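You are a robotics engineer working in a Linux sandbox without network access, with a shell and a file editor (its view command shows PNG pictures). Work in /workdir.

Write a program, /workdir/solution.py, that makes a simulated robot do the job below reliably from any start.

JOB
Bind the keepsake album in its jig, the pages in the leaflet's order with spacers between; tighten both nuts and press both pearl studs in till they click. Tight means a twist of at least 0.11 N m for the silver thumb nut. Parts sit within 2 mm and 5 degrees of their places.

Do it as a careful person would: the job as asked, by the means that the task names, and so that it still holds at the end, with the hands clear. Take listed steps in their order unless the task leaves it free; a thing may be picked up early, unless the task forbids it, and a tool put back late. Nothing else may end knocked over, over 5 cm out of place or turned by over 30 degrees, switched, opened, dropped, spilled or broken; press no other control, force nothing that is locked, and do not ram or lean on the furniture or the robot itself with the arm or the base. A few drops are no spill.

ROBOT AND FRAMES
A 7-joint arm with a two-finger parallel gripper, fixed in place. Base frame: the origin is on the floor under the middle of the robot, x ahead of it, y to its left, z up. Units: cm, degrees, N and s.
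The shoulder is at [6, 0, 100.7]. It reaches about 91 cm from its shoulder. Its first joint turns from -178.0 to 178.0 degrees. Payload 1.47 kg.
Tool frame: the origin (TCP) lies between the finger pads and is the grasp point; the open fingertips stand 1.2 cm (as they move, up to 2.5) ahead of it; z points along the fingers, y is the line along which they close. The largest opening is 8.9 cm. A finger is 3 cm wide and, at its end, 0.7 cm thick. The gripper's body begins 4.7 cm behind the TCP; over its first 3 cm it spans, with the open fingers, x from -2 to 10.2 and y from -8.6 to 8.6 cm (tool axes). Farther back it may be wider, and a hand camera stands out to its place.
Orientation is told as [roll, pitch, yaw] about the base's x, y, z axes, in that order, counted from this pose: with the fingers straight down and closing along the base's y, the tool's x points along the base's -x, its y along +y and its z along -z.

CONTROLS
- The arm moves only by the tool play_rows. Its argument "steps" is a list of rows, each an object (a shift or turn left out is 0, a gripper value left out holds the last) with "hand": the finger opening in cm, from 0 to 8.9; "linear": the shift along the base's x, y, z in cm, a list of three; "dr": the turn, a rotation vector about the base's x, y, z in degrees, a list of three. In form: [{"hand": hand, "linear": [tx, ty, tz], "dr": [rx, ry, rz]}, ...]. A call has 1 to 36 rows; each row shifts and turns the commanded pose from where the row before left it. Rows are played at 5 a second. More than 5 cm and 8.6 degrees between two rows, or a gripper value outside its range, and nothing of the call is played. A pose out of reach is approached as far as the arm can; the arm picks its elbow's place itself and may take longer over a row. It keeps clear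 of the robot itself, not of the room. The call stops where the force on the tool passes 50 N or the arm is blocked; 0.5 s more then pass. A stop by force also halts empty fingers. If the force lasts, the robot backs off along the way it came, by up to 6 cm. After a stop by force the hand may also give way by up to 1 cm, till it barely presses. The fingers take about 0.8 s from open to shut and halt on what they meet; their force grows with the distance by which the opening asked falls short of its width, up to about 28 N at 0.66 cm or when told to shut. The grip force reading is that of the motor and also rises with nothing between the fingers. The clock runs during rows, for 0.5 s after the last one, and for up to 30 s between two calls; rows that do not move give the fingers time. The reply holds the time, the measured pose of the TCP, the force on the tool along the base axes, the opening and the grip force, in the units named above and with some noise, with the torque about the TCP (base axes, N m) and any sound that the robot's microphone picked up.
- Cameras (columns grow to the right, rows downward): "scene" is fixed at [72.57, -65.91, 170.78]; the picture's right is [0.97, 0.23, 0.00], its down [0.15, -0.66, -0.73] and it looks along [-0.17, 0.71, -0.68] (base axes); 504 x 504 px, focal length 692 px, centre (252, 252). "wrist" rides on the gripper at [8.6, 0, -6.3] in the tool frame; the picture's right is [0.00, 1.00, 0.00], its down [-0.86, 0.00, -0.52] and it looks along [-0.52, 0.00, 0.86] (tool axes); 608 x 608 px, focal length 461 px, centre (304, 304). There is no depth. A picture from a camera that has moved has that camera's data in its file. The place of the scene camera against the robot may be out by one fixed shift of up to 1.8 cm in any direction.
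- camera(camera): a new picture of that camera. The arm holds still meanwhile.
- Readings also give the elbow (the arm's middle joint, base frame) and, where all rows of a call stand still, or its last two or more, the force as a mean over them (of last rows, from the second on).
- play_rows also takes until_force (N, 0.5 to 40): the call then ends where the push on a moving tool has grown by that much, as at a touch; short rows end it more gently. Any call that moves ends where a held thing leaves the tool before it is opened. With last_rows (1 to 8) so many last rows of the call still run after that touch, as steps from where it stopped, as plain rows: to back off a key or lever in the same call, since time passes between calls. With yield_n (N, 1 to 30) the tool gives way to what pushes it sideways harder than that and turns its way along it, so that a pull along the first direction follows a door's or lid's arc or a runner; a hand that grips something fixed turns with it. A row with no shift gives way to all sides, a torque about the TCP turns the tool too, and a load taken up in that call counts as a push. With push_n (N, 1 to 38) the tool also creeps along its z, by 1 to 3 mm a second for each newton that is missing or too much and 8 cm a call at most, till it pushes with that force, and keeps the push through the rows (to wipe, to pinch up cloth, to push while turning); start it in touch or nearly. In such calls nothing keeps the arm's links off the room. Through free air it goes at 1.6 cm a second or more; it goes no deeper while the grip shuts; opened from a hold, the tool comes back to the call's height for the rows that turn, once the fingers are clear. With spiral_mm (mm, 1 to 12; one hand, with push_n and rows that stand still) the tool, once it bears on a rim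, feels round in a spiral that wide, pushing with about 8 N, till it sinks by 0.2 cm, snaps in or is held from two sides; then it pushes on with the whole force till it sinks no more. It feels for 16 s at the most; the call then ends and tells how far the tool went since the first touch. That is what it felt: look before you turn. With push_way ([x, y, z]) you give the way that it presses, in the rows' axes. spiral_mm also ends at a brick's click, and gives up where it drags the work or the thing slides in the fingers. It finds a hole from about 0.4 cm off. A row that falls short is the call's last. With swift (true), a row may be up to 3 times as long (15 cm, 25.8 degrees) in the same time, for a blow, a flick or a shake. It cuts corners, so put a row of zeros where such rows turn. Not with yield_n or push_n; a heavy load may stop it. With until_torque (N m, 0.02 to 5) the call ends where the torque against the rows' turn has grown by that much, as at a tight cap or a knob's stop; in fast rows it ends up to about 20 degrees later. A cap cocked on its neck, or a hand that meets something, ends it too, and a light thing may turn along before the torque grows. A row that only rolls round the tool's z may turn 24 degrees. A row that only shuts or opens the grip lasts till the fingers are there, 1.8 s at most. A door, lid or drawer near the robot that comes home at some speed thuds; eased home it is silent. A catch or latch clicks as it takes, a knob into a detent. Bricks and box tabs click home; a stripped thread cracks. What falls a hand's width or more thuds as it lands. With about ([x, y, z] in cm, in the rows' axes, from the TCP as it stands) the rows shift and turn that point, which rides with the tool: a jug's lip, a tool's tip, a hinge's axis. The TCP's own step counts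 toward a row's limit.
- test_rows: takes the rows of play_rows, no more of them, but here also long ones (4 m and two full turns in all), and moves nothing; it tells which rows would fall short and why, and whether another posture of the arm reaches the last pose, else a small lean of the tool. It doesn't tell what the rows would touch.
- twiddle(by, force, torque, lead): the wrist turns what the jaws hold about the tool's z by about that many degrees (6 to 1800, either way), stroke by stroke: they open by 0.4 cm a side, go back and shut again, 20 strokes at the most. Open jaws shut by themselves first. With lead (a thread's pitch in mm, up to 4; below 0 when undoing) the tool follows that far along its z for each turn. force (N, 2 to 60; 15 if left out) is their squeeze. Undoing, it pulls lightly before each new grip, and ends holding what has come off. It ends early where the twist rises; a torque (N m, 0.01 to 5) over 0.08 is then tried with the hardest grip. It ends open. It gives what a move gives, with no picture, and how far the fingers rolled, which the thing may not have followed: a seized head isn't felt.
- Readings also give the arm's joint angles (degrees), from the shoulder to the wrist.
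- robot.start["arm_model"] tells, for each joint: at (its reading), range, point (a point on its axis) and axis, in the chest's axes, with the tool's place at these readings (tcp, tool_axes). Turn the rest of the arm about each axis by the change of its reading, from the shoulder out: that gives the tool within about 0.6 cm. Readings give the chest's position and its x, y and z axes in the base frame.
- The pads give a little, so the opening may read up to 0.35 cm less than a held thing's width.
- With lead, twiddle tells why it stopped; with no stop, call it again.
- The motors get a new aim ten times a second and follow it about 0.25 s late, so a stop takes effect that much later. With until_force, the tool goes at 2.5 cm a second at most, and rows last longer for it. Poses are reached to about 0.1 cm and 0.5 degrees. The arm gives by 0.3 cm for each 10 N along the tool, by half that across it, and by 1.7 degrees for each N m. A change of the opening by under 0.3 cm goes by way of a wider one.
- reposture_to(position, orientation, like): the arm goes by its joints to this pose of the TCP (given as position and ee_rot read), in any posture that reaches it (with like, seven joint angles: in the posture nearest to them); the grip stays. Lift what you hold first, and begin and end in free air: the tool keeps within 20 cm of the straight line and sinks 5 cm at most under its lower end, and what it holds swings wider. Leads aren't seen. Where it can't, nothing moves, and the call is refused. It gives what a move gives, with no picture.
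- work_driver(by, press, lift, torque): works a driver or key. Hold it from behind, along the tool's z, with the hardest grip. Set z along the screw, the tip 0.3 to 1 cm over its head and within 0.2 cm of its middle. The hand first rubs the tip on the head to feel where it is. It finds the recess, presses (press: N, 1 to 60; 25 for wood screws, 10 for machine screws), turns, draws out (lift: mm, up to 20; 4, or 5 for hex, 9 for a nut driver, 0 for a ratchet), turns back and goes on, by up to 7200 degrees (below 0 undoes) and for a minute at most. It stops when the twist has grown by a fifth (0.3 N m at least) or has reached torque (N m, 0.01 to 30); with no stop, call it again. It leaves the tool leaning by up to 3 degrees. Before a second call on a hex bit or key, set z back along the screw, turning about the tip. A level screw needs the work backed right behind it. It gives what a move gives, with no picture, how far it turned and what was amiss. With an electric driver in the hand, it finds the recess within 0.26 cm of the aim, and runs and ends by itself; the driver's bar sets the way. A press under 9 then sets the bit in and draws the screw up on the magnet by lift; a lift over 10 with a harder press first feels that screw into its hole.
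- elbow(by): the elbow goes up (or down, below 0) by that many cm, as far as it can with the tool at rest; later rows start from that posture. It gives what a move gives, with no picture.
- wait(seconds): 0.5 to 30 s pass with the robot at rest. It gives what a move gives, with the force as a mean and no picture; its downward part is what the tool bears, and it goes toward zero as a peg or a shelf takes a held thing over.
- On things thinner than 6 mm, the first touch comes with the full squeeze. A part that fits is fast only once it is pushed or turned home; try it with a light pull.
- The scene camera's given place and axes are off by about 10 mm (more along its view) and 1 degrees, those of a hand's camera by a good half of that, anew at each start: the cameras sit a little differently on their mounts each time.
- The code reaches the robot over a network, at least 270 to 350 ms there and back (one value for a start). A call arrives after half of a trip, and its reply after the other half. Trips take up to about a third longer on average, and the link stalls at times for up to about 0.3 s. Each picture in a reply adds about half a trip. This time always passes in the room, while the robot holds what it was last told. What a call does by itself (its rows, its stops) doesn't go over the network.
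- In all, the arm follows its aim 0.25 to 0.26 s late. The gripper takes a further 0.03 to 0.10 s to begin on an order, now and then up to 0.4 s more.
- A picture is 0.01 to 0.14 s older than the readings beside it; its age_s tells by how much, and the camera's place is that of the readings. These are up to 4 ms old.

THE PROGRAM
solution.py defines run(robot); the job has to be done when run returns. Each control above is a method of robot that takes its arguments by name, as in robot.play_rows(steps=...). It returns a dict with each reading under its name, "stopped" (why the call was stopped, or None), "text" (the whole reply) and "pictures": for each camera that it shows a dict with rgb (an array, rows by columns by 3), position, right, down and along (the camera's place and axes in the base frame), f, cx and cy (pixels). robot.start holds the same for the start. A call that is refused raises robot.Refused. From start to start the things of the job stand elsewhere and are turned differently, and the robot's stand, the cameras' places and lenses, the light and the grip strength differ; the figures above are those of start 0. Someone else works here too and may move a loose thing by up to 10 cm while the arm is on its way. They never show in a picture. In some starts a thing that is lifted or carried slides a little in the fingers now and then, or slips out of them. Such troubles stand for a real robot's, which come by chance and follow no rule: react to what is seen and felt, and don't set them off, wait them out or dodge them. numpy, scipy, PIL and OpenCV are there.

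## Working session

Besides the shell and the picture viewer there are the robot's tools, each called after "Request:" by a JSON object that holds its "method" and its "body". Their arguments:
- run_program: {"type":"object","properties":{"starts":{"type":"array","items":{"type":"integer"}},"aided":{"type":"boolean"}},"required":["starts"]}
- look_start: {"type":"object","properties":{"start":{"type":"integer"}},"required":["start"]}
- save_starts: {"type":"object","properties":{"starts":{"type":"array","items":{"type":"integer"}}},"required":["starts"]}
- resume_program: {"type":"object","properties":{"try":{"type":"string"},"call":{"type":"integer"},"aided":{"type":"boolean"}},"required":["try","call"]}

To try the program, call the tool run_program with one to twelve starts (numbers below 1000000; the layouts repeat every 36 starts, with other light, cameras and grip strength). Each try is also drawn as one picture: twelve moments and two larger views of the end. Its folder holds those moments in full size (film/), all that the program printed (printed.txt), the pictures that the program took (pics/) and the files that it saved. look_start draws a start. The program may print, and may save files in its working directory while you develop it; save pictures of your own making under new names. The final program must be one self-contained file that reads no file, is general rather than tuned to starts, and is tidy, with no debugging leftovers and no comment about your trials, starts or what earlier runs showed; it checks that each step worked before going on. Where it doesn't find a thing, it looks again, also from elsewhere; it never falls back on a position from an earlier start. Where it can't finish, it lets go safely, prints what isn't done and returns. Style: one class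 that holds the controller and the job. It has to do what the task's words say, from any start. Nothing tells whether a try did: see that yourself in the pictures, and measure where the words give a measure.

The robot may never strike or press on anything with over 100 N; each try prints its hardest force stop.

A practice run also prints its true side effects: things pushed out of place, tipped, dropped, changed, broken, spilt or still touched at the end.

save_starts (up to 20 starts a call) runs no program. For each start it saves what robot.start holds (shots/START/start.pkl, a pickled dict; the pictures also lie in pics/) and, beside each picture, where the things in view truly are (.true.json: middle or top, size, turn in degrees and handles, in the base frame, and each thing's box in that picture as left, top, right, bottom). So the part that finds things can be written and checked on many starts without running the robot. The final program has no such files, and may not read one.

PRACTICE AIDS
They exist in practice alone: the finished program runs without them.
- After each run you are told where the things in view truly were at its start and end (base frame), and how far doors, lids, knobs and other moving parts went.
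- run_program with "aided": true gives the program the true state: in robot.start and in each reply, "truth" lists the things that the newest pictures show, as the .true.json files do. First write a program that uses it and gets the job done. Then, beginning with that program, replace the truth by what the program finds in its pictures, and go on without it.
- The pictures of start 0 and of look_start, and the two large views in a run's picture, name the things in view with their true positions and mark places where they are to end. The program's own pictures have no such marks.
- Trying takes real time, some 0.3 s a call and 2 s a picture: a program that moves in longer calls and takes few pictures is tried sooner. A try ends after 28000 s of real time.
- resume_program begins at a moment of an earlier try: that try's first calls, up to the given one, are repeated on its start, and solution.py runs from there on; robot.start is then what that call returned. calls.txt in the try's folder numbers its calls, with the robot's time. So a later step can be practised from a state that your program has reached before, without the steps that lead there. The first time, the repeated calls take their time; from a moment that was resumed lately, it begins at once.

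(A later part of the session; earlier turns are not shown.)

```bash
cd /workdir && ls && wc -l src/*.py && cat src/00_head.py src/01_const.py src/10_arm.py
```

```text
JJ.pkl
__pycache__
base.py
build.sh
cal.py
col.py
dev.py
e1.py
ed.py
fing.py
j1.py
last.sh
main.py
mont.py
pics
runs
shots
solution.py
src
st.sh
start0
t1.py
t10.py
t11.py
t12.py
t13.py
t14.py
t15.py
t16.py
t17.py
t18.py
t19.py
t2.py
t20.py
t21.py
t22.py
t23.py
t3.py
t4.py
t5.py
t6.py
t7.py
t8.py
t9.py
tab.py
tab2.py
truth.py
v
  101 src/00_head.py
   90 src/01_const.py
  108 src/10_arm.py
   92 src/15_room.py
   72 src/20_cam.py
   97 src/30_cal.py
  158 src/35_plates.py
  135 src/38_rounds.py
  118 src/40_stock.py
  311 src/45_pick.py
  231 src/60_job.py
   52 src/70_run.py
 1565 total
"""Binds the keepsake album: spacers and pages onto the posts, the cover, two nuts, two studs.

Lengths are in cm and angles in degrees. Poses are 4 x 4 matrices in the base frame. The frame of
a flat part lies in the middle of its upper face, with x along it and y toward its post holes.
The frame of a nut or a stud lies in the middle of its cylinder, with z up through its top.
"""
from itertools import product
from types import SimpleNamespace as Record

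import cv2
import numpy as np
from scipy.ndimage import gaussian_filter1d
from scipy.optimize import least_squares, linear_sum_assignment
from scipy.spatial.transform import Rotation

X, Y, Z = np.eye(3)
CUBE = np.array(list(product((-1.0, 1.0), repeat=3)))


def pose(axes=np.eye(3), place=(0, 0, 0)):
    matrix = np.eye(4)
    matrix[:3, :3], matrix[:3, 3] = axes, place
    return matrix


def shift(x=0, y=0, z=0):
    return pose(place=(x, y, z))


def turn(vector):
    """The rotation matrix of a rotation vector."""
    return cv2.Rodrigues(np.radians(np.asarray(vector, float)))[0]


def turn_between(axes, goal):
    return Rotation.from_matrix(goal[:3, :3] @ axes[:3, :3].T).as_rotvec(degrees=True)


def nudge(frame, step):
    """The frame after a turn (step[:3]) and a shift (step[3:]) in its own axes."""
    return frame @ pose(turn(step[:3]), step[3:6])


def carry(frame, points):
    return np.asarray(points, float) @ frame[:3, :3].T + frame[:3, 3]


def local(frame, points):
    return (np.asarray(points, float) - frame[:3, 3]) @ frame[:3, :3]


def moved(frame, vector):
    return pose(frame[:3, :3], frame[:3, 3] + vector)


def length(vector):
    return np.linalg.norm(vector, axis=-1)


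def unit(vector):
    return vector / np.maximum(length(vector), 1e-9)[..., None]


def bearing(vector):
    return np.degrees(np.arctan2(vector[..., 1], vector[..., 0]))


def angle(one, other):
    return np.degrees(np.arccos(np.clip(np.sum(unit(one) * unit(other), -1), -1, 1)))


def swing(start, goal):
    """The shortest rotation vector that takes one direction to another."""
    return unit(np.cross(start, goal)) * angle(start, goal)


def lattice(*axes):
    return np.array(list(product(*axes)), float)


def box(frame, *spans):
    """A box, as a pose whose axes are its half edges. A single number spans both ways."""
    spans = np.array([span if np.ndim(span) else (-span, span) for span in spans], float)
    return frame @ pose(np.diag(np.ptp(spans, axis=1) / 2), spans.mean(1))


def corners(solid):
    return carry(solid, CUBE)


def gap(ones, others):
    """The least gap between two lists of boxes, by their separating axes; below 0 they overlap."""
    one, other = (np.swapaxes(np.array(boxes)[:, :3], 1, 2) for boxes in (ones, others))
    one, other = np.broadcast_arrays(one[:, None], other[None])
    edges = np.concatenate([one[..., :3, :], other[..., :3, :]], -2)
    crossed = np.cross(one[..., :3, None, :], other[..., None, :3, :]).reshape(*one.shape[:2], 9, 3)
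    axes = unit(np.concatenate([edges, crossed + (0, 0, 1e-7)], -2))
    apart = abs(axes @ (one - other)[..., 3, :, None])[..., 0]
    return (apart - abs(axes @ np.swapaxes(edges, -1, -2)).sum(-1)).max(-1).min()


# The robot.
DOWN = np.diag([-1.0, 1.0, -1.0])
SHOULDER = np.array([6.0, 0.0, 100.7])
UPPER_ARM, FOREARM, WRIST_OFFSET, HAND_LENGTH = 29.77, 35.12, 7.6, 24.7
FOREARM_SKEW = 12.75
CAMERA_MOUNT = pose(np.array([[0, 1, 0], [-0.856, 0, -0.517], [-0.517, 0, 0.856]]).T,
                    (8.64, 0, -6.35))
WIDE_OPEN, FINGER_HALF_WIDTH = 8.9, 1.48
USUAL_TABLE_HEIGHT = 75.0
HOME_POSTURE = (33, -5, 0, 105, 0, 75, -100)
HOME_PLACE, HOME_YAW = (40, 22, 106), -45

# The kit. Colours are log R/G and log B/G.
PAGE_LENGTH, PAGE_WIDTH, ORNAMENT = 11.0, 5.2, 0.4
POST_X, POST_Y, POST_TOP, BACK_COVER_TOP = 3.6, 1.9, 5.7, 1.0
POST_PROUD, NUT_LEAD, NUT_TORQUE = 0.83, 0.8, 0.17
STUD_X, STUD_Y = 3.9, -0.9
BUTTON_X, BUTTON_Y, BUTTON_RADIUS, BUTTON_EYE = 3.5, -0.7, 1.05, 0.26
TABLE_COLOUR, BROWN, WHITE = (0.05, -0.15), (0.32, -0.3), (0.03, -0.05)
PAGE_COLOURS = {"pink": (0.32, 0.03), "yellow": (0.14, -0.87), "green": (-0.35, -0.47),
                "blue": (-0.36, 0.26), "purple": (0.28, 0.37)}
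FACE_GRID = lattice(np.linspace(-0.45, 0.45, 15), np.linspace(-0.4, 0.4, 9), (0,))


def plate(name, colour, size, holes=(), relief=0.0, rails=()):
    """A flat kind of thing; its holes come in mirrored pairs, each as x, y and radius.

    Its outline has points on the upper edges, the way out of the plate at each, and the number of
    the side that each lies on; the holes are side 4.
    """
    half, rows = np.array(size) / 2, []
    holes = [(side * x, y, radius) for x, y, radius in holes for side in (-1, 1)]
    for side, (along, out) in enumerate(((X, Y), (X, -Y), (Y, X), (Y, -X))):
        rows += [(*(share * along * (half - 0.35) + out * half), *out, side)
                 for share in np.linspace(-1, 1, 24 if side < 2 else 12)]
    for (x, y, radius), yaw in product(holes, range(0, 360, 30)):
        rows.append((*((x, y, 0) + radius * turn(Z * yaw)[0]), *-turn(Z * yaw)[0], 4))
    rows = np.array(rows)
    return Record(name=name, flat=True, colour=np.array(colour), size=2 * half, width=size[1],
                  spans=(half[0], half[1], (-size[2], relief)), rails=rails, holes=holes,
                  outline=rows[:, :3], outward=rows[:, 3:6], sides=rows[:, 6].astype(int))


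def turned(name, profile, rims, brass=(0, 0)):
    """A round kind of thing, by its profile and its sharp rims, each as radius and height.

    Its skin has points on the surface with their normals; it is brass between two heights.
    """
    profile, rows = np.array(profile, float), []
    for low, high in zip(profile, profile[1:]):
        count = int(length(high - low) / 0.1) + 1
        rows += [(*(low + (high - low) * (k + 0.5) / count), *unit(high - low)[::-1] * (1, -1)) for k in range(count)]
    rows, radius = np.array(rows), profile[:, 0].max()
    spokes = np.array([turn(Z * yaw)[0] for yaw in range(0, 360, 8)])
    return Record(name=name, flat=False, width=2 * radius, profile=profile, meridian=rows, brass=brass,
                  spans=(radius, radius, (profile[0, 1], profile[-1, 1])),
                  rims=np.concatenate([r * spokes + z * Z for r, z in rims]),
                  skin=np.concatenate([r * spokes[::4] + z * Z for r, z, _, _ in rows[::2]]))


PAGES = [plate(name + " page", colour, (PAGE_LENGTH, PAGE_WIDTH, 0.2), [(POST_X, POST_Y, 0.29)], ORNAMENT)
         for name, colour in PAGE_COLOURS.items()]
COVER = plate("front cover", (0.9, 0.04), (PAGE_LENGTH, PAGE_WIDTH, 0.4),
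              [(POST_X, POST_Y, 0.29), (STUD_X, STUD_Y, 0.22)])
SPACER = plate("spacer", WHITE, (PAGE_LENGTH, 1.4, 0.4), [(POST_X, 0, 0.29)])
NUT = turned("thumb nut", [(0, -0.65), (0.53, -0.65), (0.53, -0.45), (0.87, -0.45), (0.87, 0.45), (0, 0.45)],
             [(0.87, 0.45), (0.87, -0.45), (0.25, 0.45), (0.53, -0.65), (0.25, -0.65)])
POST = turned("post", [(0, -0.7), (0.24, -0.7), (0.24, -0.07), (0.18, 0), (0, 0)], [(0.18, 0)])
STUD = turned("pearl stud", [(0, -0.75), (0.18, -0.75), (0.18, -0.35), (0.75, -0.35), (0.75, 0.35), (0.67, 0.35),
                             (0.6, 0.52), (0.45, 0.65), (0.25, 0.72), (0, 0.75)],
              [(0.72, 0.35), (0.72, -0.35), (0.17, -0.72)], brass=(-1, 0.36))
PAGE_REST = plate("page rest", BROWN, (25.0, 23.6, 0.8), rails=(-11.2, -2.35, 2.35, 11.2))
SPACER_REST = plate("spacer rest", BROWN, (17.8, 23.6, 0.8), rails=(0.8, 5.2))
RAIL = plate("rail", BROWN, (8.0, 2.0, 0.8))
LEAFLET = plate("leaflet", WHITE, (42.0, 29.7, 0.0))
LEAFLET_SLOPE, LEAFLET_FOOT = 59.5, 1.0

# Where to look for parts, as x and y from the jig and the camera's distance.
SURVEY = ((-22, -4, 38), (-26, 14, 34), (0, -3, 34), (28, -3, 40), (42, 6, 40))
HOOK_PULL, FORK_OPENING, FORK_SKEW = 3.5, 8.6, 47
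BESIDE = (0, 0.36)
PROBES = (((0, 0), (0, 0), (0.12, 0), (-0.12, 0)), ((0, 0), (0, 0.12), (0, -0.12), (0.22, 0), (-0.22, 0)),
          ((0.12, 0.12), (-0.12, -0.12), (0.12, -0.12), (-0.12, 0.12)))
MAP_HALF, MAP_SCALE = (60, 40), 2


class Unfinished(Exception):
    """A step of the job cannot be done."""




class AlbumBinder:
    """The controller of the arm and its hand camera, and the job that they do."""

    def __init__(self, robot):
        self.robot = robot
        self.reading = self.tool = self.aim = None
        self.mount = CAMERA_MOUNT
        self.tint = np.zeros(3, np.float32)
        self.jig = self.album = None
        self.table = USUAL_TABLE_HEIGHT
        self.fixtures = {}
        self.tabletop = 0
        self.parts, self.missed = [], []
        self.held = self.rest_home = None
        self.clicks = 0
        self.note(robot.start)

    # ---------------------------------------------------------------- the arm

    def note(self, reply, aim=None):
        """Keeps a reply's readings, and the commanded pose as long as the arm follows it."""
        self.reading = reply
        self.listen(reply)
        axes = Rotation.from_euler("xyz", reply["ee_rot"], degrees=True).as_matrix()
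        self.tool = pose(axes @ DOWN, reply["position"])
        follows = (aim is not None and not reply["stopped"]
                   and length(aim[:3, 3] - self.tool[:3, 3]) < 0.5
                   and length(turn_between(aim, self.tool)) < 1.2)
        self.aim = aim if follows else self.tool
        return reply

    def listen(self, reply):
        """Counts the clicks that the microphone picks up."""
        self.clicks += any(word in str(reply.get("heard")) for word in ("snap", "click"))
        return reply

    def play(self, path, hand=None, step=4.0, rest=1, **options):
        """Goes through the poses in straight lines and returns why it stopped, if it did."""
        rows, last = [], self.aim
        for goal in path:
            way, rotation = goal[:3, 3] - last[:3, 3], turn_between(last, goal)
            count = int(max(1, np.ceil(length(way) / step), np.ceil(length(rotation) / 8.4)))
            rows += [({"linear": list(way / count), "dr": list(rotation / count)},
                      pose(turn(rotation * k / count) @ last[:3, :3], last[:3, 3] + way * k / count))
                     for k in range(1, count + 1)]
            last = goal
        rows += [({}, last) for _ in range(rest)]
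        if hand is not None:
            rows[0][0]["hand"] = float(hand)
        for first in range(0, len(rows), 36):
            steps, aims = zip(*rows[first:first + 36])
            if self.note(self.robot.play_rows(steps=list(steps), **options), aims[-1])["stopped"]:
                break
        return self.reading["stopped"]

    def set_hand(self, opening):
        self.play([], hand=opening, rest=3)

    def go_home(self):
        """Takes up a sound posture high over the table."""
        self.note(self.robot.reposture_to(position=list(HOME_PLACE), orientation=[0, 0, HOME_YAW],
                                          like=list(HOME_POSTURE)))

    def mind_elbow(self):
        """Raises the elbow where it has sagged aside, since that winds the shoulder toward its stop."""
        if abs(self.reading["joint angles"][2]) > 30:
            self.note(self.robot.elbow(by=20))
            self.play([])

    def corrected(self, goal):
        """The pose to command so that the arm's present lag puts the tool at the goal."""
        return pose(turn(turn_between(self.tool, self.aim)) @ goal[:3, :3],
                    goal[:3, 3] + self.aim[:3, 3] - self.tool[:3, 3])

    @staticmethod
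    def posture(tool):
        """The arm at this pose: its spare reach, its wrist and forearm, and whether the wrist is at ease.

        The elbow stays up, unless the arm is nearly stretched: then it goes where it reaches farthest.
        """
        along = tool[:3, 2]
        heel = tool[:3, 3] - HAND_LENGTH * along
        forearm = unit(heel - SHOULDER)
        for _ in range(4):
            back = -unit(forearm - (forearm @ along) * along)
            wrist = heel + WRIST_OFFSET * back
            span = length(wrist - SHOULDER)
            cosine = (span ** 2 + FOREARM ** 2 - UPPER_ARM ** 2) / (2 * span * FOREARM)
            dip = np.degrees(np.arccos(min(cosine, 1))) + FOREARM_SKEW
            line = unit(wrist - SHOULDER)
            forearm = turn(unit(np.cross(Z, line)) * dip) @ line
            spare = UPPER_ARM + FOREARM - span
            if spare < 6:
                break
        twist, bend = angle(np.cross(along, forearm), np.cross(forearm, Z)), angle(forearm, along)
        easy = (twist < 100 and 14 < bend < 150 or spare < 6 and bend < 25) and abs(bearing(-back @ tool[:3, :3])) < 160
        return Record(spare=spare, wrist=wrist, forearm=forearm, easy=easy)

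    def reaches(self, tool, spare=0.6):
        arm = self.posture(tool)
        return arm.spare > spare and arm.easy

    @staticmethod
    def tool_axes(yaw, lean=0, roll=0):
        """Fingers down, turned by yaw; a lean swings the fingertips toward the camera's side."""
        return turn(Z * yaw) @ DOWN @ turn(Y * lean) @ turn(X * roll)
```

```bash
cd /workdir && cat src/45_pick.py
```

```text
    # ---------------------------------------------------------------- picking up

    def ease_to(self, goal, heights, touch=2.5):
        """Comes down on a pose by stages, making good the arm's lag; tells whether it was stopped."""
        return any(self.play([self.corrected(moved(goal, height * Z))], step=0.2, rest=2, until_force=touch)
                   for height in heights)

    def plate_pinches(self, part):
        """Ways to pinch a plate across its width, square to it or with the fingertips level.

        Each way is its cost, its depth and the tool's pose.
        """
        kind, roll = part.kind, np.degrees(np.arcsin(part.frame[2, 1]))
        for slant, side in product((roll,) if kind is SPACER or abs(roll) < 3 else (0, roll), (0, 180)):
            stand = nudge(part.frame, (-slant, 0, 0, 0, 0, 0))
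            slant = abs(slant) * (kind is not SPACER)
            stand = nudge(stand, (0, 0, side, 0, 0, -kind.width / 2 * np.sin(np.radians(slant))))
            for lean in (0, 7, -7, 14, -14, 22, -22, 30, 38, 46, 53, 58):
                axes = self.tool_axes(0, lean)
                for offset, depth in product((0, 0.8, -0.8, 1.6, -1.6, 2.5, 3.5),
                                             (0.55, 0.45, 0.35, 0.28, 0.2, 0.14)):
                    tips = (offset, 0, FINGER_HALF_WIDTH * abs(axes[2, 0]) - depth)
                    yield (abs(lean) / 10 + 0.7 * abs(offset) + slant / 4 - 5 * depth, depth,
                           stand @ pose(axes, tips - self.fingertip(kind.width) * axes[:, 2]))

    def round_pinches(self, part):
        """Ways to pinch a nut or a stud across its axis, best those that let it be stood upright."""
        axis, bite = part.frame[:3, 2], 0.4 if part.kind is NUT else 0.24
        yaws = range(0, 360, 15) if abs(axis[2]) > 0.99 else bearing(axis) + np.array([0, 180])
        for yaw in yaws:
            pitch = bearing((turn(Z * -yaw) @ axis)[[2, 0]]) if axis[2] < 0.99 else 0
            for lean in {np.clip(pitch, -22, 56), -20, -10, 0, 10, 20, 30, 40, 48, 56}:
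                askew = (lean - pitch + 180) % 360 - 180
                left = abs(askew - np.clip(askew, -22, 56))
                axes = self.tool_axes(yaw, lean)
                for offset, share in product((0, 0.5, -0.5, 0.9, -0.9, 1.15, -1.15), (1, 0.75, 0.5)):
                    middle = (offset, 0, self.fingertip(part.kind.width) - share * bite)
                    yield (left / 4 + abs(askew) / 20 + abs(offset) - 3 * share, share * bite,
                           pose(axes, part.frame[:3, 3] - axes @ middle))

    def choose_pinch(self, part, suits=None):
        """The best pinch that is in reach and clear of other things, and whose grip suits, or None."""
        obstacles, width, unsuitable = self.obstacles(part), part.kind.width, set()
        ways = self.plate_pinches(part) if part.kind.flat else self.round_pinches(part)
        for _, depth, tool in sorted(ways, key=lambda way: way[0] - way[2][:3, 1] @ self.tool[:3, 1] / 4):
            grip, raised = np.linalg.inv(tool) @ part.frame, moved(tool, 3 * Z)
            key = tuple(grip[:3, 0 if part.kind.flat else 2:].round(2).flat)
            if key in unsuitable or not (self.reaches(tool) and self.reaches(raised, 0.3)):
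                continue
            for opening in (width + 1.2, width + 0.7):
                hand = self.hand_boxes(tool, opening)
                if (gap(hand[:6] + self.finger_boxes(tool, width), obstacles) > 0.05
                        and gap(hand[6:] + self.hand_boxes(raised, opening), obstacles) > 0.5):
                    if suits is None or suits(grip):
                        return Record(tool=tool, opening=opening, depth=depth)
                    unsuitable.add(key)
                    break
        return None

    def pick(self, part, suits=None):
        """Picks a part up in a way that suits, after a last look from just above it.

        Returns None if there is no such way, else whether the part came along.
        """
        pinch = self.choose_pinch(part, suits)
        if pinch is None:
            return None
        hovers = (moved(pinch.tool, up * Z - back * pinch.tool[:3, 2]) for up, back in ((6, 0), (3, 3), (3, 0)))
        if not any(self.reaches(hover, 0.3) and self.travel(hover, pinch.opening) for hover in hovers):
            return None
        view = self.snap()
        if part.kind.flat:
            frame = self.confirm_plate([view], part.kind, part.frame)
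        else:
            frame, share = self.fit([view], part.kind, part.frame, (0.2, 0.1), (1, 1, 9, 20, 20, 20))
            frame = part.frame if share > 0.5 and length(frame[:3, 3] - part.frame[:3, 3]) < 0.15 else None
        if frame is None:
            self.lose(part)
            return False
        part.frame, part.doubt, planned = frame, 0, pinch.tool
        pinch = self.choose_pinch(part, suits)
        if not pinch or length(turn_between(planned, pinch.tool)) > 25 or length((planned - pinch.tool)[:3, 3]) > 3:
            return False
        return self.grip_at(part, pinch)

    def grip_at(self, part, pinch):
        """Comes down, shuts the fingers and lifts; tells whether the part came along."""
        self.play([moved(pinch.tool, 3 * Z), moved(pinch.tool, 1.6 * Z)], hand=pinch.opening, step=1.5, rest=2)
        if self.ease_to(pinch.tool, (1.0, 0)):
            self.play([moved(self.tool, 0.08 * Z)])
        if self.tool[2, 3] - pinch.tool[2, 3] < pinch.depth - 0.08:
            self.set_hand(max(0, part.kind.width - 1.5))
            self.held, part.grip = part, np.linalg.inv(self.tool) @ part.frame
        part.doubt = np.inf
        by_posts = gap([box(part.frame, *part.kind.spans)], self.fixtures["posts"]) < 0.3
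        self.play([moved(self.aim, 0.6 * Z)], step=0.3, rest=0)
        self.play([moved(self.aim, (POST_TOP if by_posts else 2.4) * Z)], step=1.2)
        return self.holding()

    def holding(self):
        """Whether the part is still between the fingers; if not, it is taken to lie under them."""
        part = self.held
        if part and not -0.35 < self.reading["opening"] - 0.9 * part.kind.width < 0.2 * part.kind.width + 0.05:
            part.frame, self.held = self.tool @ part.grip, None
            part.frame[2, 3] = min(part.frame[2, 3], self.table + 1.5)
            self.set_hand(part.kind.width + 0.7)
        return self.held is not None

    def measure_grip(self):
        """Finds how the held part lies in the fingers; tells whether it could."""
        part, view = self.held, self.snap()
        guess = self.tool @ part.grip
        if part.kind.flat:
            stiffness = (2 if part.kind is SPACER else 0.1, 0.05, 0, 0, 0, 0)
            fits = (self.fit([view], part.kind, guess @ shift(slip), (0.8, 0.5, 0.25, 0.12), stiffness)
                    for slip in (0, 1, -1, 2, -2))
        else:
            guesses = [guess] + [frame for _, frame in self.round_guesses(view, part.kind, guess[:3, 3])[:2]]
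            fits = (self.fit([view], part.kind, self.squared(frame), (0.2, 0.12, 0.08), (9, 0.3, 9, 9, 9, 9))
                    for frame in guesses)
        support = 0.7
        for frame, share in fits:
            if share > support:
                part.grip, support = np.linalg.inv(self.tool) @ frame, share
            if support > 0.82:
                break
        return support > 0.7

    def squared(self, frame):
        """A round part's pose with its axis square to the fingers' closing, which is then its y."""
        closing = self.tool[:3, 1]
        across = unit(np.cross(closing, frame[:3, 2]))
        return pose(np.c_[across, closing, np.cross(across, closing)], frame[:3, 3])

    # ---------------------------------------------------------------- putting down

    def let_go(self, rise=5.0):
        part, self.held = self.held, None
        part.frame = self.tool @ part.grip
        self.set_hand(min(self.reading["opening"], part.kind.width) + 0.85)
        self.play([moved(self.aim, 1.0 * Z), moved(self.aim, rise * Z)], step=1.5, rest=2)

    def on_table(self, points):
        cells = ((local(self.jig, points)[:, :2] + MAP_HALF) * MAP_SCALE).round().astype(int)
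        return self.tabletop[tuple(np.clip(cells[:, ::-1], 0, np.subtract(self.tabletop.shape, 1)).T)].all()

    def put_down(self):
        """Sets the held part on free table, as nearly upright as the hand allows, for a better grip."""
        part, obstacles = self.held, self.obstacles()
        kind, (x, _, z) = part.kind, part.grip[:3, 2]
        pitch = bearing(np.array([-z, x]))
        lean, ahead = np.clip(pitch, -21, 56), bearing(self.jig[:3, 0])
        next_leans = (0,) if abs(pitch - lean) < 20 else (0, 54)
        body = corners(box(np.eye(4), *kind.spans)) if kind.flat else np.r_[kind.rims, kind.skin]
        spots = lattice(range(-12, 52, 2), range(-16, 9, 2), range(-210, 31, 30))
        for x, y, side in sorted(spots, key=lambda spot: length((spot - (0, -10, -60)) * (1, 1, 0.04))):
            place, tool = carry(self.jig, (x, y, 0)), pose(self.tool_axes(ahead + side, lean))
            fingers = np.concatenate([corners(solid) for solid in self.finger_boxes(tool, kind.width)])
            points = carry(tool @ part.grip, body)
            tool[:3, 3] = place - (*(tool @ part.grip)[:2, 3], np.r_[points, fingers][:, 2].min() - 0.06)
            yaw = bearing((tool @ part.grip)[:3, 0]) if kind.flat else ahead + side
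            room = box(pose(turn(Z * yaw), place), kind.spans[0] + 1.5, kind.width / 2 + 2, (0, 2))
            later = [pose(axes, place + Z - self.fingertip(kind.width) * axes[:, 2] + axes[2, 0] * Z)
                     for axes in (self.tool_axes(ahead + side, other) for other in next_leans)]
            if (self.on_table(corners(room)) and gap([room], obstacles[1:]) > 0 and all(
                    self.reaches(other) and self.reaches(moved(other, 6 * Z))
                    and gap(self.hand_boxes(other, kind.width + 1.2), obstacles[1:]) > 1 for other in [tool] + later)):
                if self.travel(moved(tool, 3 * Z)) and self.holding():
                    self.ease_to(tool, (0.8, 0))
                    self.let_go()
                return
        raise Unfinished(f"there was no room to put the {kind.name} down")

    # ---------------------------------------------------------------- things that no pinch can take

    def slide_rest(self, way):
        """Slides the emptied page rest over the table by one of its rails; tells whether it did."""
        solids = self.fixtures[PAGE_REST.name]
        for rail in solids[2:4]:
            frame = pose(turn(Z * bearing(rail[:3, 1])), carry(rail, (0, -0.25, 1)))
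            pinch = self.choose_pinch(Record(kind=RAIL, frame=frame))
            if pinch and self.travel(moved(pinch.tool, 3 * Z), pinch.opening) and not self.ease_to(pinch.tool, (1, 0)):
                self.set_hand(0)
                start, gripped = self.tool, self.reading["opening"] > 0.3
                self.play([moved(self.aim, way * gripped)], step=0.5, rest=2, until_force=10)
                way = (self.tool - start)[:3, 3] * (1, 1, 0)
                self.fixtures[PAGE_REST.name] = [moved(solid, way) for solid in solids]
                self.set_hand(pinch.opening)
                self.play([moved(self.aim, 4 * Z)], step=1.5)
                return gripped
        return False

    def make_room(self, part):
        """Slides the emptied page rest away from a plate that lies by it; tells whether it did."""
        rest = self.fixtures.get(PAGE_REST.name)
        if not rest or self.rest_home is not None or gap([box(part.frame, *part.kind.spans)], rest) > 5:
            return False
        others = [solid for solid in self.obstacles(part)[1:] if not any(solid is own for own in rest)]
        table, outward = cv2.convexHull(cv2.findNonZero(self.tabletop)), part.frame[:3, 3] - SHOULDER
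        for way in sorted(lattice((0, -2, -4), (-4, -6, -8), (0,)) @ self.jig[:3, :3].T, key=outward.dot):
            middle = (local(self.jig, rest[0][:3, 3] + way)[:2] + MAP_HALF) * MAP_SCALE
            room = gap([moved(rest[0], way), moved(rest[0], way / 2)], others)
            if (cv2.pointPolygonTest(table, tuple(middle), True) > 4 * MAP_SCALE
                    and room > min(1, gap(rest[:1], others) - 0.1)):
                self.rest_home = rest[0][:3, 3]
                return self.slide_rest(way)
        return False

    def restore_rest(self):
        """Slides the page rest back to where it stood."""
        for _ in range(3 if self.rest_home is not None else 0):
            place = self.fixtures[PAGE_REST.name][0][:3, 3]
            view = self.look_at(place, 40)
            if view:
                self.note_rest(view, PAGE_REST, place, 10)
            way = self.rest_home - self.fixtures[PAGE_REST.name][0][:3, 3]
            if length(way) < 1.5:
                self.rest_home = None
                return
            self.slide_rest(way)

    def tiptoe(self, place, heading, lean, opening):
        """The pose that leans along a heading, with the fingers' lowest corners on both sides of a place."""
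        axes = self.tool_axes(heading + 180, lean)
        return pose(axes, place - axes @ (-FINGER_HALF_WIDTH, 0, self.fingertip(opening)))

    def swivels(self, part, obstacles):
        """Ways to turn a plate lengthwise toward the robot, each as its cost and the tool's poses."""
        ahead, half = bearing(part.frame[:3, 3] - SHOULDER), part.kind.width / 2
        for side, skew, offset, last in product((0, 180), (44, 34), (0, 1.5), (20, 8)):
            frame = nudge(part.frame, (0, 0, side, 0, 0, 0))
            off = (bearing(frame[:3, 0]) - ahead + 180) % 360 - 180
            sense = np.sign(off)
            stagger = sense * half * np.tan(np.radians(skew))
            edges = carry(frame, [(stagger - offset, half, 0), (-stagger - offset, -half, 0)])
            spin = pose(turn(Z * (sense * (FORK_SKEW - last) - off)), edges.mean(0)) @ shift(*-edges.mean(0))
            room = min(gap([box(spin @ frame, *part.kind.spans)], obstacles[1:]), 0.5)
            headings = np.linspace(ahead + off - sense * skew, ahead - sense * last, 14)
            for depth, lean in product((0.6, 0.35, 0.25), (30, 38, 46, 54)) if 50 - last < abs(off) < 105 else ():
                pivot = np.r_[edges.mean(0)[:2], max(edges[:, 2].min() - depth, self.table + 0.04)]
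                yield (abs(off) / 20 - room - last / 20 - 5 * depth + lean / 50,
                       [self.tiptoe(pivot, heading, lean, FORK_OPENING) for heading in headings])

    def swivel(self, part):
        """Turns a plate where it lies, between open fingers that stand astride it askew."""
        obstacles, body = self.obstacles(part), [box(part.frame, *part.kind.spans)]
        for _, tools in sorted(self.swivels(part, obstacles), key=lambda way: way[0]):
            above = moved(tools[0], 2.5 * Z)
            if (all(self.reaches(tool, 0.3) for tool in (tools[0], tools[-1], above))
                    and self.clearance(tools[0], FORK_OPENING, body) > 0.05
                    and all(self.clearance(tool, FORK_OPENING, obstacles) > 0.03 for tool in tools)):
                if not self.travel(above, FORK_OPENING):
                    return False
                self.ease_to(tools[0], (1.0, 0))
                self.play([self.corrected(tool) for tool in tools[1:]])
                self.play([moved(self.tool, Z), moved(self.tool, 3 * Z)], hand=WIDE_OPEN, step=1.5)
                return True
        return False

    def hook(self, part):
        """Draws a plate toward the robot, with the shut fingertips behind its far edge."""
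        obstacles = self.obstacles(part)
        near = np.sign(((SHOULDER - part.frame[:3, 3]) * (1, 1, 0)) @ part.frame[:3, :3])
        for x, depth, lean in product((3, 4.3, 0), (0.33, 0.22), (30, 38, 46, 54, 58)):
            edge = carry(part.frame, (near[0] * x, -near[1] * part.kind.width / 2, -depth))
            out = unit((edge - SHOULDER) * (1, 1, 0))
            tool = self.tiptoe(edge + 0.55 * out, bearing(out), lean, 0)
            hand = self.hand_boxes(tool, 0) + self.hand_boxes(moved(tool, -HOOK_PULL * out), 0)
            if self.reaches(tool, 0.2) and gap(hand, obstacles) > 0.03 and self.travel(moved(tool, 2.5 * Z), 0):
                self.ease_to(tool, (1.0, 0))
                self.play([moved(self.aim, -HOOK_PULL * out)], step=0.4, until_force=6)
                self.play([moved(self.tool, 0.4 * out + Z), moved(self.tool, 4 * Z)], step=1.5)
                return True
        return False

    def bring_near(self, part):
        """Shifts a part that no pinch can take, if it is a wide plate, and looks for it again."""
        wide = part.kind.width == PAGE_WIDTH
        if not (wide and (part.kind is COVER and self.make_room(part) or self.swivel(part) or self.hook(part))):
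            self.missed.append((part.kind, part.frame[:3, 3]))
        self.lose(part)

    def rearrange(self, part):
        """Deals with a part that offers no suitable grip: by a closer look around it, or by shifting it."""
        body = [box(part.frame, *part.kind.spans)]
        doubtful = [part] if part.doubt else [
            other for other in self.parts
            if other.doubt and not other.done and gap([box(other.frame, *other.kind.spans)], body) < 1.5]
        for other in doubtful:
            self.examine(other)
        if not doubtful:
            picked = self.pick(part)
            if picked:
                self.measure_grip()
                self.put_down()
            elif picked is None:
                self.bring_near(part)

    def fetch(self, kind, suits):
        """Gets a part of this kind into the fingers with a grip that suits, shifting it first if need be."""
        for _ in range(20):
            part = self.find(kind)
            if (part.doubt == np.inf or part.doubt and not kind.flat) and not self.examine(part):
                continue
            picked = self.pick(part, suits)
            if picked:
                return part
            if picked is None:
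                self.rearrange(part)
        raise Unfinished(f"a {kind.name} could not be picked up")
```

```bash
cd /workdir && cat src/60_job.py src/70_run.py
```

```text
    # ---------------------------------------------------------------- the stack

    def release_height(self, seat, grip, kind):
        """How far over its seat a plate must be let go for the fingers to stay clear, or None."""
        if abs(grip[1, 2]) > 0.12:
            return None
        obstacles = self.obstacles()
        for height in np.arange(0.05, min(0.9, self.table + POST_TOP - seat[2, 3] - 0.25), 0.05):
            tool = moved(seat @ np.linalg.inv(grip), height * Z)
            if not (self.reaches(tool) and self.reaches(moved(tool, 6 * Z), 0.3)):
                return None
            if gap(self.hand_boxes(tool, kind.width + 0.7) + self.finger_boxes(tool, kind.width), obstacles) > 0.1:
                return height
        return None

    def thread_plate(self, seat):
        """Lowers the held plate over the posts and lets it go just over its seat; tells whether it did."""
        part = self.held
        entry = moved(seat, (self.table + POST_TOP + part.kind.size[2] - seat[2, 3]) * Z)
        for aside in ((0, 0), (0, 0), (0.15, 0), (-0.15, 0), (0, 0.15), (0, -0.15)):
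            above = moved(entry @ np.linalg.inv(part.grip), 1.6 * Z)
            if not (self.travel(above) and self.holding() and self.measure_grip()):
                return False
            height = self.release_height(seat, part.grip, part.kind)
            if height is None:
                return False
            if not self.ease_to(entry @ shift(*aside) @ np.linalg.inv(part.grip), (1.0, 0.6, 0.25, -0.5), 8):
                tool = moved(seat @ np.linalg.inv(part.grip), height * Z)
                self.ease_to(tool, np.linspace(self.tool[2, 3] - tool[2, 3], 0, 3)[1:], 8)
                if self.holding():
                    self.let_go()
                return True
            self.play([moved(self.aim, 1.8 * Z)], step=0.6)
            if not self.holding():
                return False
        return False

    def on_posts(self, kind, seat):
        """The pose of a plate that has the posts through it, at its seat or hanging over it, or None."""
        stiffness = (2 if kind is SPACER else 0.1, 0.1, 0, 0, 0, 0)
        for pixel in ((0, -170), (90, -60)):
            view, fits = self.look_at(seat[:3, 3], 20, pixel=pixel), []
            for height in np.arange(0, self.table + POST_TOP + 0.4 - seat[2, 3], 0.8) if view else ():
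                guess = moved(seat, height * Z)
                if length(self.face_colour(view, kind, guess)[:2] - kind.colour) < 0.22:
                    frame, share = self.fit([view], kind, guess, (0.5, 0.3, 0.15), stiffness)
                    if share > 0.55 and self.threaded(kind, frame) and frame[2, 3] > seat[2, 3] - 0.35:
                        fits.append((share, frame))
                        if share > 0.85:
                            break
            if fits:
                return max(fits, key=lambda fit: fit[0])[1]
        return None

    def press_down(self, top):
        """Pushes whatever hangs on the posts down to that height, with a fingertip outside each post."""
        tool = pose(self.tool_axes(bearing(self.album[:3, 0]) - 90),
                    carry(self.album, (0, POST_Y + 0.7, top + self.fingertip(8.4))))
        above = moved(tool, (POST_TOP + 1 - top) * Z)
        if self.travel(above, 8.4):
            self.ease_to(tool, np.linspace(POST_TOP + 0.6 - top, 0.05, 4), 6)
            self.play([above], step=1.5)

    def stack(self, kind, top):
        """Puts the next plate on the posts, with its upper face at that height."""
        def seat():
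            return self.album @ shift(0, POST_Y if kind is SPACER else 0, top)

        for _ in range(5):
            part = self.fetch(kind, lambda grip: self.release_height(seat(), grip, kind) is not None)
            self.thread_plate(seat())
            if self.holding():
                self.put_down()
                continue
            for _ in range(3):
                frame = self.on_posts(kind, seat())
                if frame is None:
                    break
                if frame[2, 3] < self.table + top + 0.3 and angle(frame[:3, 2], Z) < 4:
                    if kind is not SPACER:
                        self.note_album(frame)
                    part.frame, part.done = seat(), True
                    return
                self.press_down(top)
        raise Unfinished(f"a {kind.name} would not go onto the posts")

    # ---------------------------------------------------------------- nuts and studs

    def upright_tool(self, kind, grip, seat, spare):
        """The tool pose that holds a round part upright at its seat, with room to open, or None."""
        obstacles, up = self.obstacles(), grip[:3, 2]
        lean = bearing(np.array([-up[2], up[0]]))
        for side in (-90, 0, -180, -60, -120, -30, -150, 30, -210, 90) if abs(up[1]) < 0.3 and -30 < lean < 65 else ():
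            axes = self.tool_axes(bearing(self.album[:3, 0]) + side, lean)
            tool = pose(axes, seat - axes @ grip[:3, 3])
            hand = self.hand_boxes(tool, kind.width + 0.85)
            if (self.reaches(tool) and self.reaches(moved(tool, 4 * Z)) and gap(hand[6:], obstacles) > 0.4
                    and gap(hand[:6] + self.finger_boxes(tool, kind.width), obstacles) > spare):
                return tool
        return None

    def view_album(self):
        """Two close views of the front cover on the stack, which also tell its pose."""
        cover = self.placed(COVER)[0]
        views = [self.look_at(cover.frame[:3, 3], 18, pixel=(aside, -60)) for aside in (-130, 130)]
        if not all(views):
            raise Unfinished("the album could not be looked at")
        for view, part in product(views, self.placed(NUT) + self.placed(STUD)):
            self.blank(view, view.clear, box(part.frame, *part.kind.spans))
        frame, share = self.fit(views, COVER, cover.frame, (0.5, 0.3, 0.15))
        if share < 0.5:
            raise Unfinished("the front cover is not in its place")
        cover.frame = frame
        self.note_album(frame)
        return views, frame

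    def lifts_album(self):
        """Raises the held part a little, and goes back down if the album comes along with it."""
        low, before = self.tool, self.snap()
        self.play([moved(low, 0.55 * Z)], step=0.3, rest=2)
        after = self.snap()
        points = carry(self.placed(COVER)[0].frame, lattice(np.arange(-5.6, 5.7, 0.1), np.arange(-2.7, 2.8, 0.1), (0,)))
        points = points[self.shown(before, points) & self.shown(after, points)]
        with_hand, with_table = (abs(self.sample(view, after.rgb, points) - self.sample(before, before.rgb, points)).mean()
                                 for view in (before, after))
        if with_hand < with_table:
            self.ease_to(low, (0,), 3)
        return with_hand < with_table

    def insert(self, kind, mouth, depth):
        """Fetches a round part and touches down with it around a point until its foot sinks in there.

        The first touch is beside the point: it tells how far from the camera the part is held.
        Returns the part, still held, or None.
        """
        def seated(grip, spare=-0.1):
            return self.upright_tool(kind, grip, mouth - (kind.spans[2][0] + depth) * Z, spare)

        part, clicks = self.fetch(kind, lambda grip: seated(grip, 0.22) is not None), self.clicks
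        for probes in PROBES:
            tool = seated(part.grip)
            if tool is None or not (self.travel(moved(tool, 1.7 * Z)) and self.holding() and self.measure_grip()):
                break
            tool = seated(part.grip)
            if tool is None or not self.travel(moved(tool, 1.7 * Z)):
                break
            for along, across in (BESIDE, *probes):
                aside = along * np.cross(tool[:3, 1], Z) + across * tool[:3, 1]
                self.ease_to(moved(tool, aside + depth * Z), (0.8, 0.55, 0.35, -depth - 0.4), 3)
                if not self.holding():
                    return None
                if self.clicks > clicks:
                    return part
                high = self.tool[2, 3] - tool[2, 3] - depth
                if (along, across) == BESIDE:
                    ray = tool[:3, :3] @ (part.grip - self.mount)[:3, 3]
                    error = ray * np.clip(high, -0.35, 0.35) / ray[2]
                    part.grip, tool = moved(part.grip, -error @ tool[:3, :3]), moved(tool, error)
                elif high < -depth / 2:
                    return part
                if self.lifts_album():
                    return part
        if self.holding():
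            self.put_down()
        return None

    def tighten(self, nut):
        """Takes the nut anew along its axis and turns it until it resists; tells whether it did."""
        tool = pose(self.tool_axes(bearing(self.album[:3, 0]) - 90),
                    nut.frame[:3, 3] + (self.fingertip(NUT.width) - 0.25) * Z)
        if not self.travel(moved(tool, 3 * Z), NUT.width + 1.2) or self.ease_to(tool, (1.6, 1.0, 0)):
            return False
        for _ in range(4):
            reason = self.note(self.robot.twiddle(by=1800, force=15, torque=NUT_TORQUE, lead=NUT_LEAD))["stopped"]
            if reason:
                break
        nut.frame = moved(nut.frame, (self.tool[2, 3] - tool[2, 3]) * Z)
        self.play([moved(self.aim, 1.0 * Z), moved(self.aim, 4 * Z)], hand=NUT.width + 1.2, step=1.5, rest=2)
        return "torque asked" in (reason or "")

    def nut_on_post(self, views, foot):
        """The pose of a nut that the views show on the post at this pose, or None."""
        fits = [self.fit(views, NUT, foot @ shift(z=height), (0.2, 0.12, 0.08), (9, 9, 9, 3, 3, 0))
                for height in (0.65, 0.9, 1.15, 1.4)]
        frame, share = max(fits, key=lambda fit: fit[1])
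        return frame if share > 0.6 and length(local(foot, frame[:3, 3])[:2]) < 0.3 else None

    def fasten(self, x):
        """Screws a nut down tight on the post at this x."""
        nut = None
        for _ in range(6):
            views, cover = self.view_album()
            foot = cover @ shift(x, POST_Y)
            seen = nut and self.nut_on_post(views, foot)
            if seen is None:
                if nut:
                    self.lose(nut)
                guess = pose(place=carry(foot, POST_PROUD * Z))
                tip, share = self.fit(views, POST, guess, (0.2, 0.12, 0.08), (9, 9, 9, 3, 3, 3))
                nut = self.insert(NUT, (tip if share > 0.6 else guess)[:3, 3], 0.4)
                if not nut:
                    continue
                self.let_go(3)
            else:
                nut.frame = seen
            if self.tighten(nut):
                nut.frame, nut.done = foot @ shift(z=0.65), True
                return
        raise Unfinished("a nut would not go onto its post")

    def press_stud(self, x):
        """Sets a stud into the cover's hole at this x and presses it till it clicks."""
        for _ in range(6):
            hole, clicks = self.view_album()[1] @ shift(x, STUD_Y), self.clicks
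            stud = self.insert(STUD, hole[:3, 3], 0.3)
            if not stud:
                continue
            self.let_go(3)
            tool = pose(self.tool_axes(bearing(self.album[:3, 0]) - 90),
                        carry(hole, (0, -0.3, 1.1 + self.fingertip(0))))
            if self.clicks == clicks and self.travel(moved(tool, 2 * Z), 0):
                self.ease_to(tool, (1.0, 0), 4)
                for force in (10, 20, 30):
                    if self.clicks == clicks:
                        self.play([], rest=6, push_n=force)
                self.play([moved(self.tool, 3 * Z)], step=1.0)
            if self.clicks > clicks:
                stud.frame, stud.done = hole @ shift(z=0.35), True
                return
        raise Unfinished("a stud would not click in")

    # ---------------------------------------------------------------- the job

    def build_stack(self):
        """Stacks a spacer and a page in turn, in the leaflet's order, and the front cover last."""
        self.find_jig()
        pages, top = self.read_leaflet(), BACK_COVER_TOP
        self.survey()
        for page in pages + [COVER]:
            for kind in (SPACER, page):
                top += kind.size[2] + 0.007
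                self.stack(kind, top)
        self.restore_rest()

    def fasten_nuts(self):
        """Screws on both nuts, then tries the first again, since the second has drawn the stack down."""
        for x in (-POST_X, POST_X):
            self.fasten(x)
        if not self.tighten(self.placed(NUT)[0]):
            raise Unfinished("a nut did not stay tight")

    def press_studs(self):
        for x in (-STUD_X, STUD_X):
            self.press_stud(x)
        self.view_album()

    def leave(self):
        """Sets down whatever is held, puts the page rest back and takes the hand clear."""
        if self.holding():
            self.put_down()
        if self.jig is not None:
            self.restore_rest()
            self.withdraw()

    def do_job(self):
        steps = [("stacking the album", self.build_stack), ("tightening the nuts", self.fasten_nuts),
                 ("pressing in the studs", self.press_studs)]
        try:
            while steps:
                steps[0][1]()
                steps.pop(0)
            print("The album is bound.")
        except (Unfinished, self.robot.Refused) as trouble:
            print(f"Stopped, since {trouble}. Not done: {', '.join(name for name, _ in steps)}.")
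        try:
            self.leave()
        except (Unfinished, self.robot.Refused) as trouble:
            print(f"The hand could not be cleared, since {trouble}.")


def run(robot):
    AlbumBinder(robot).do_job()
```

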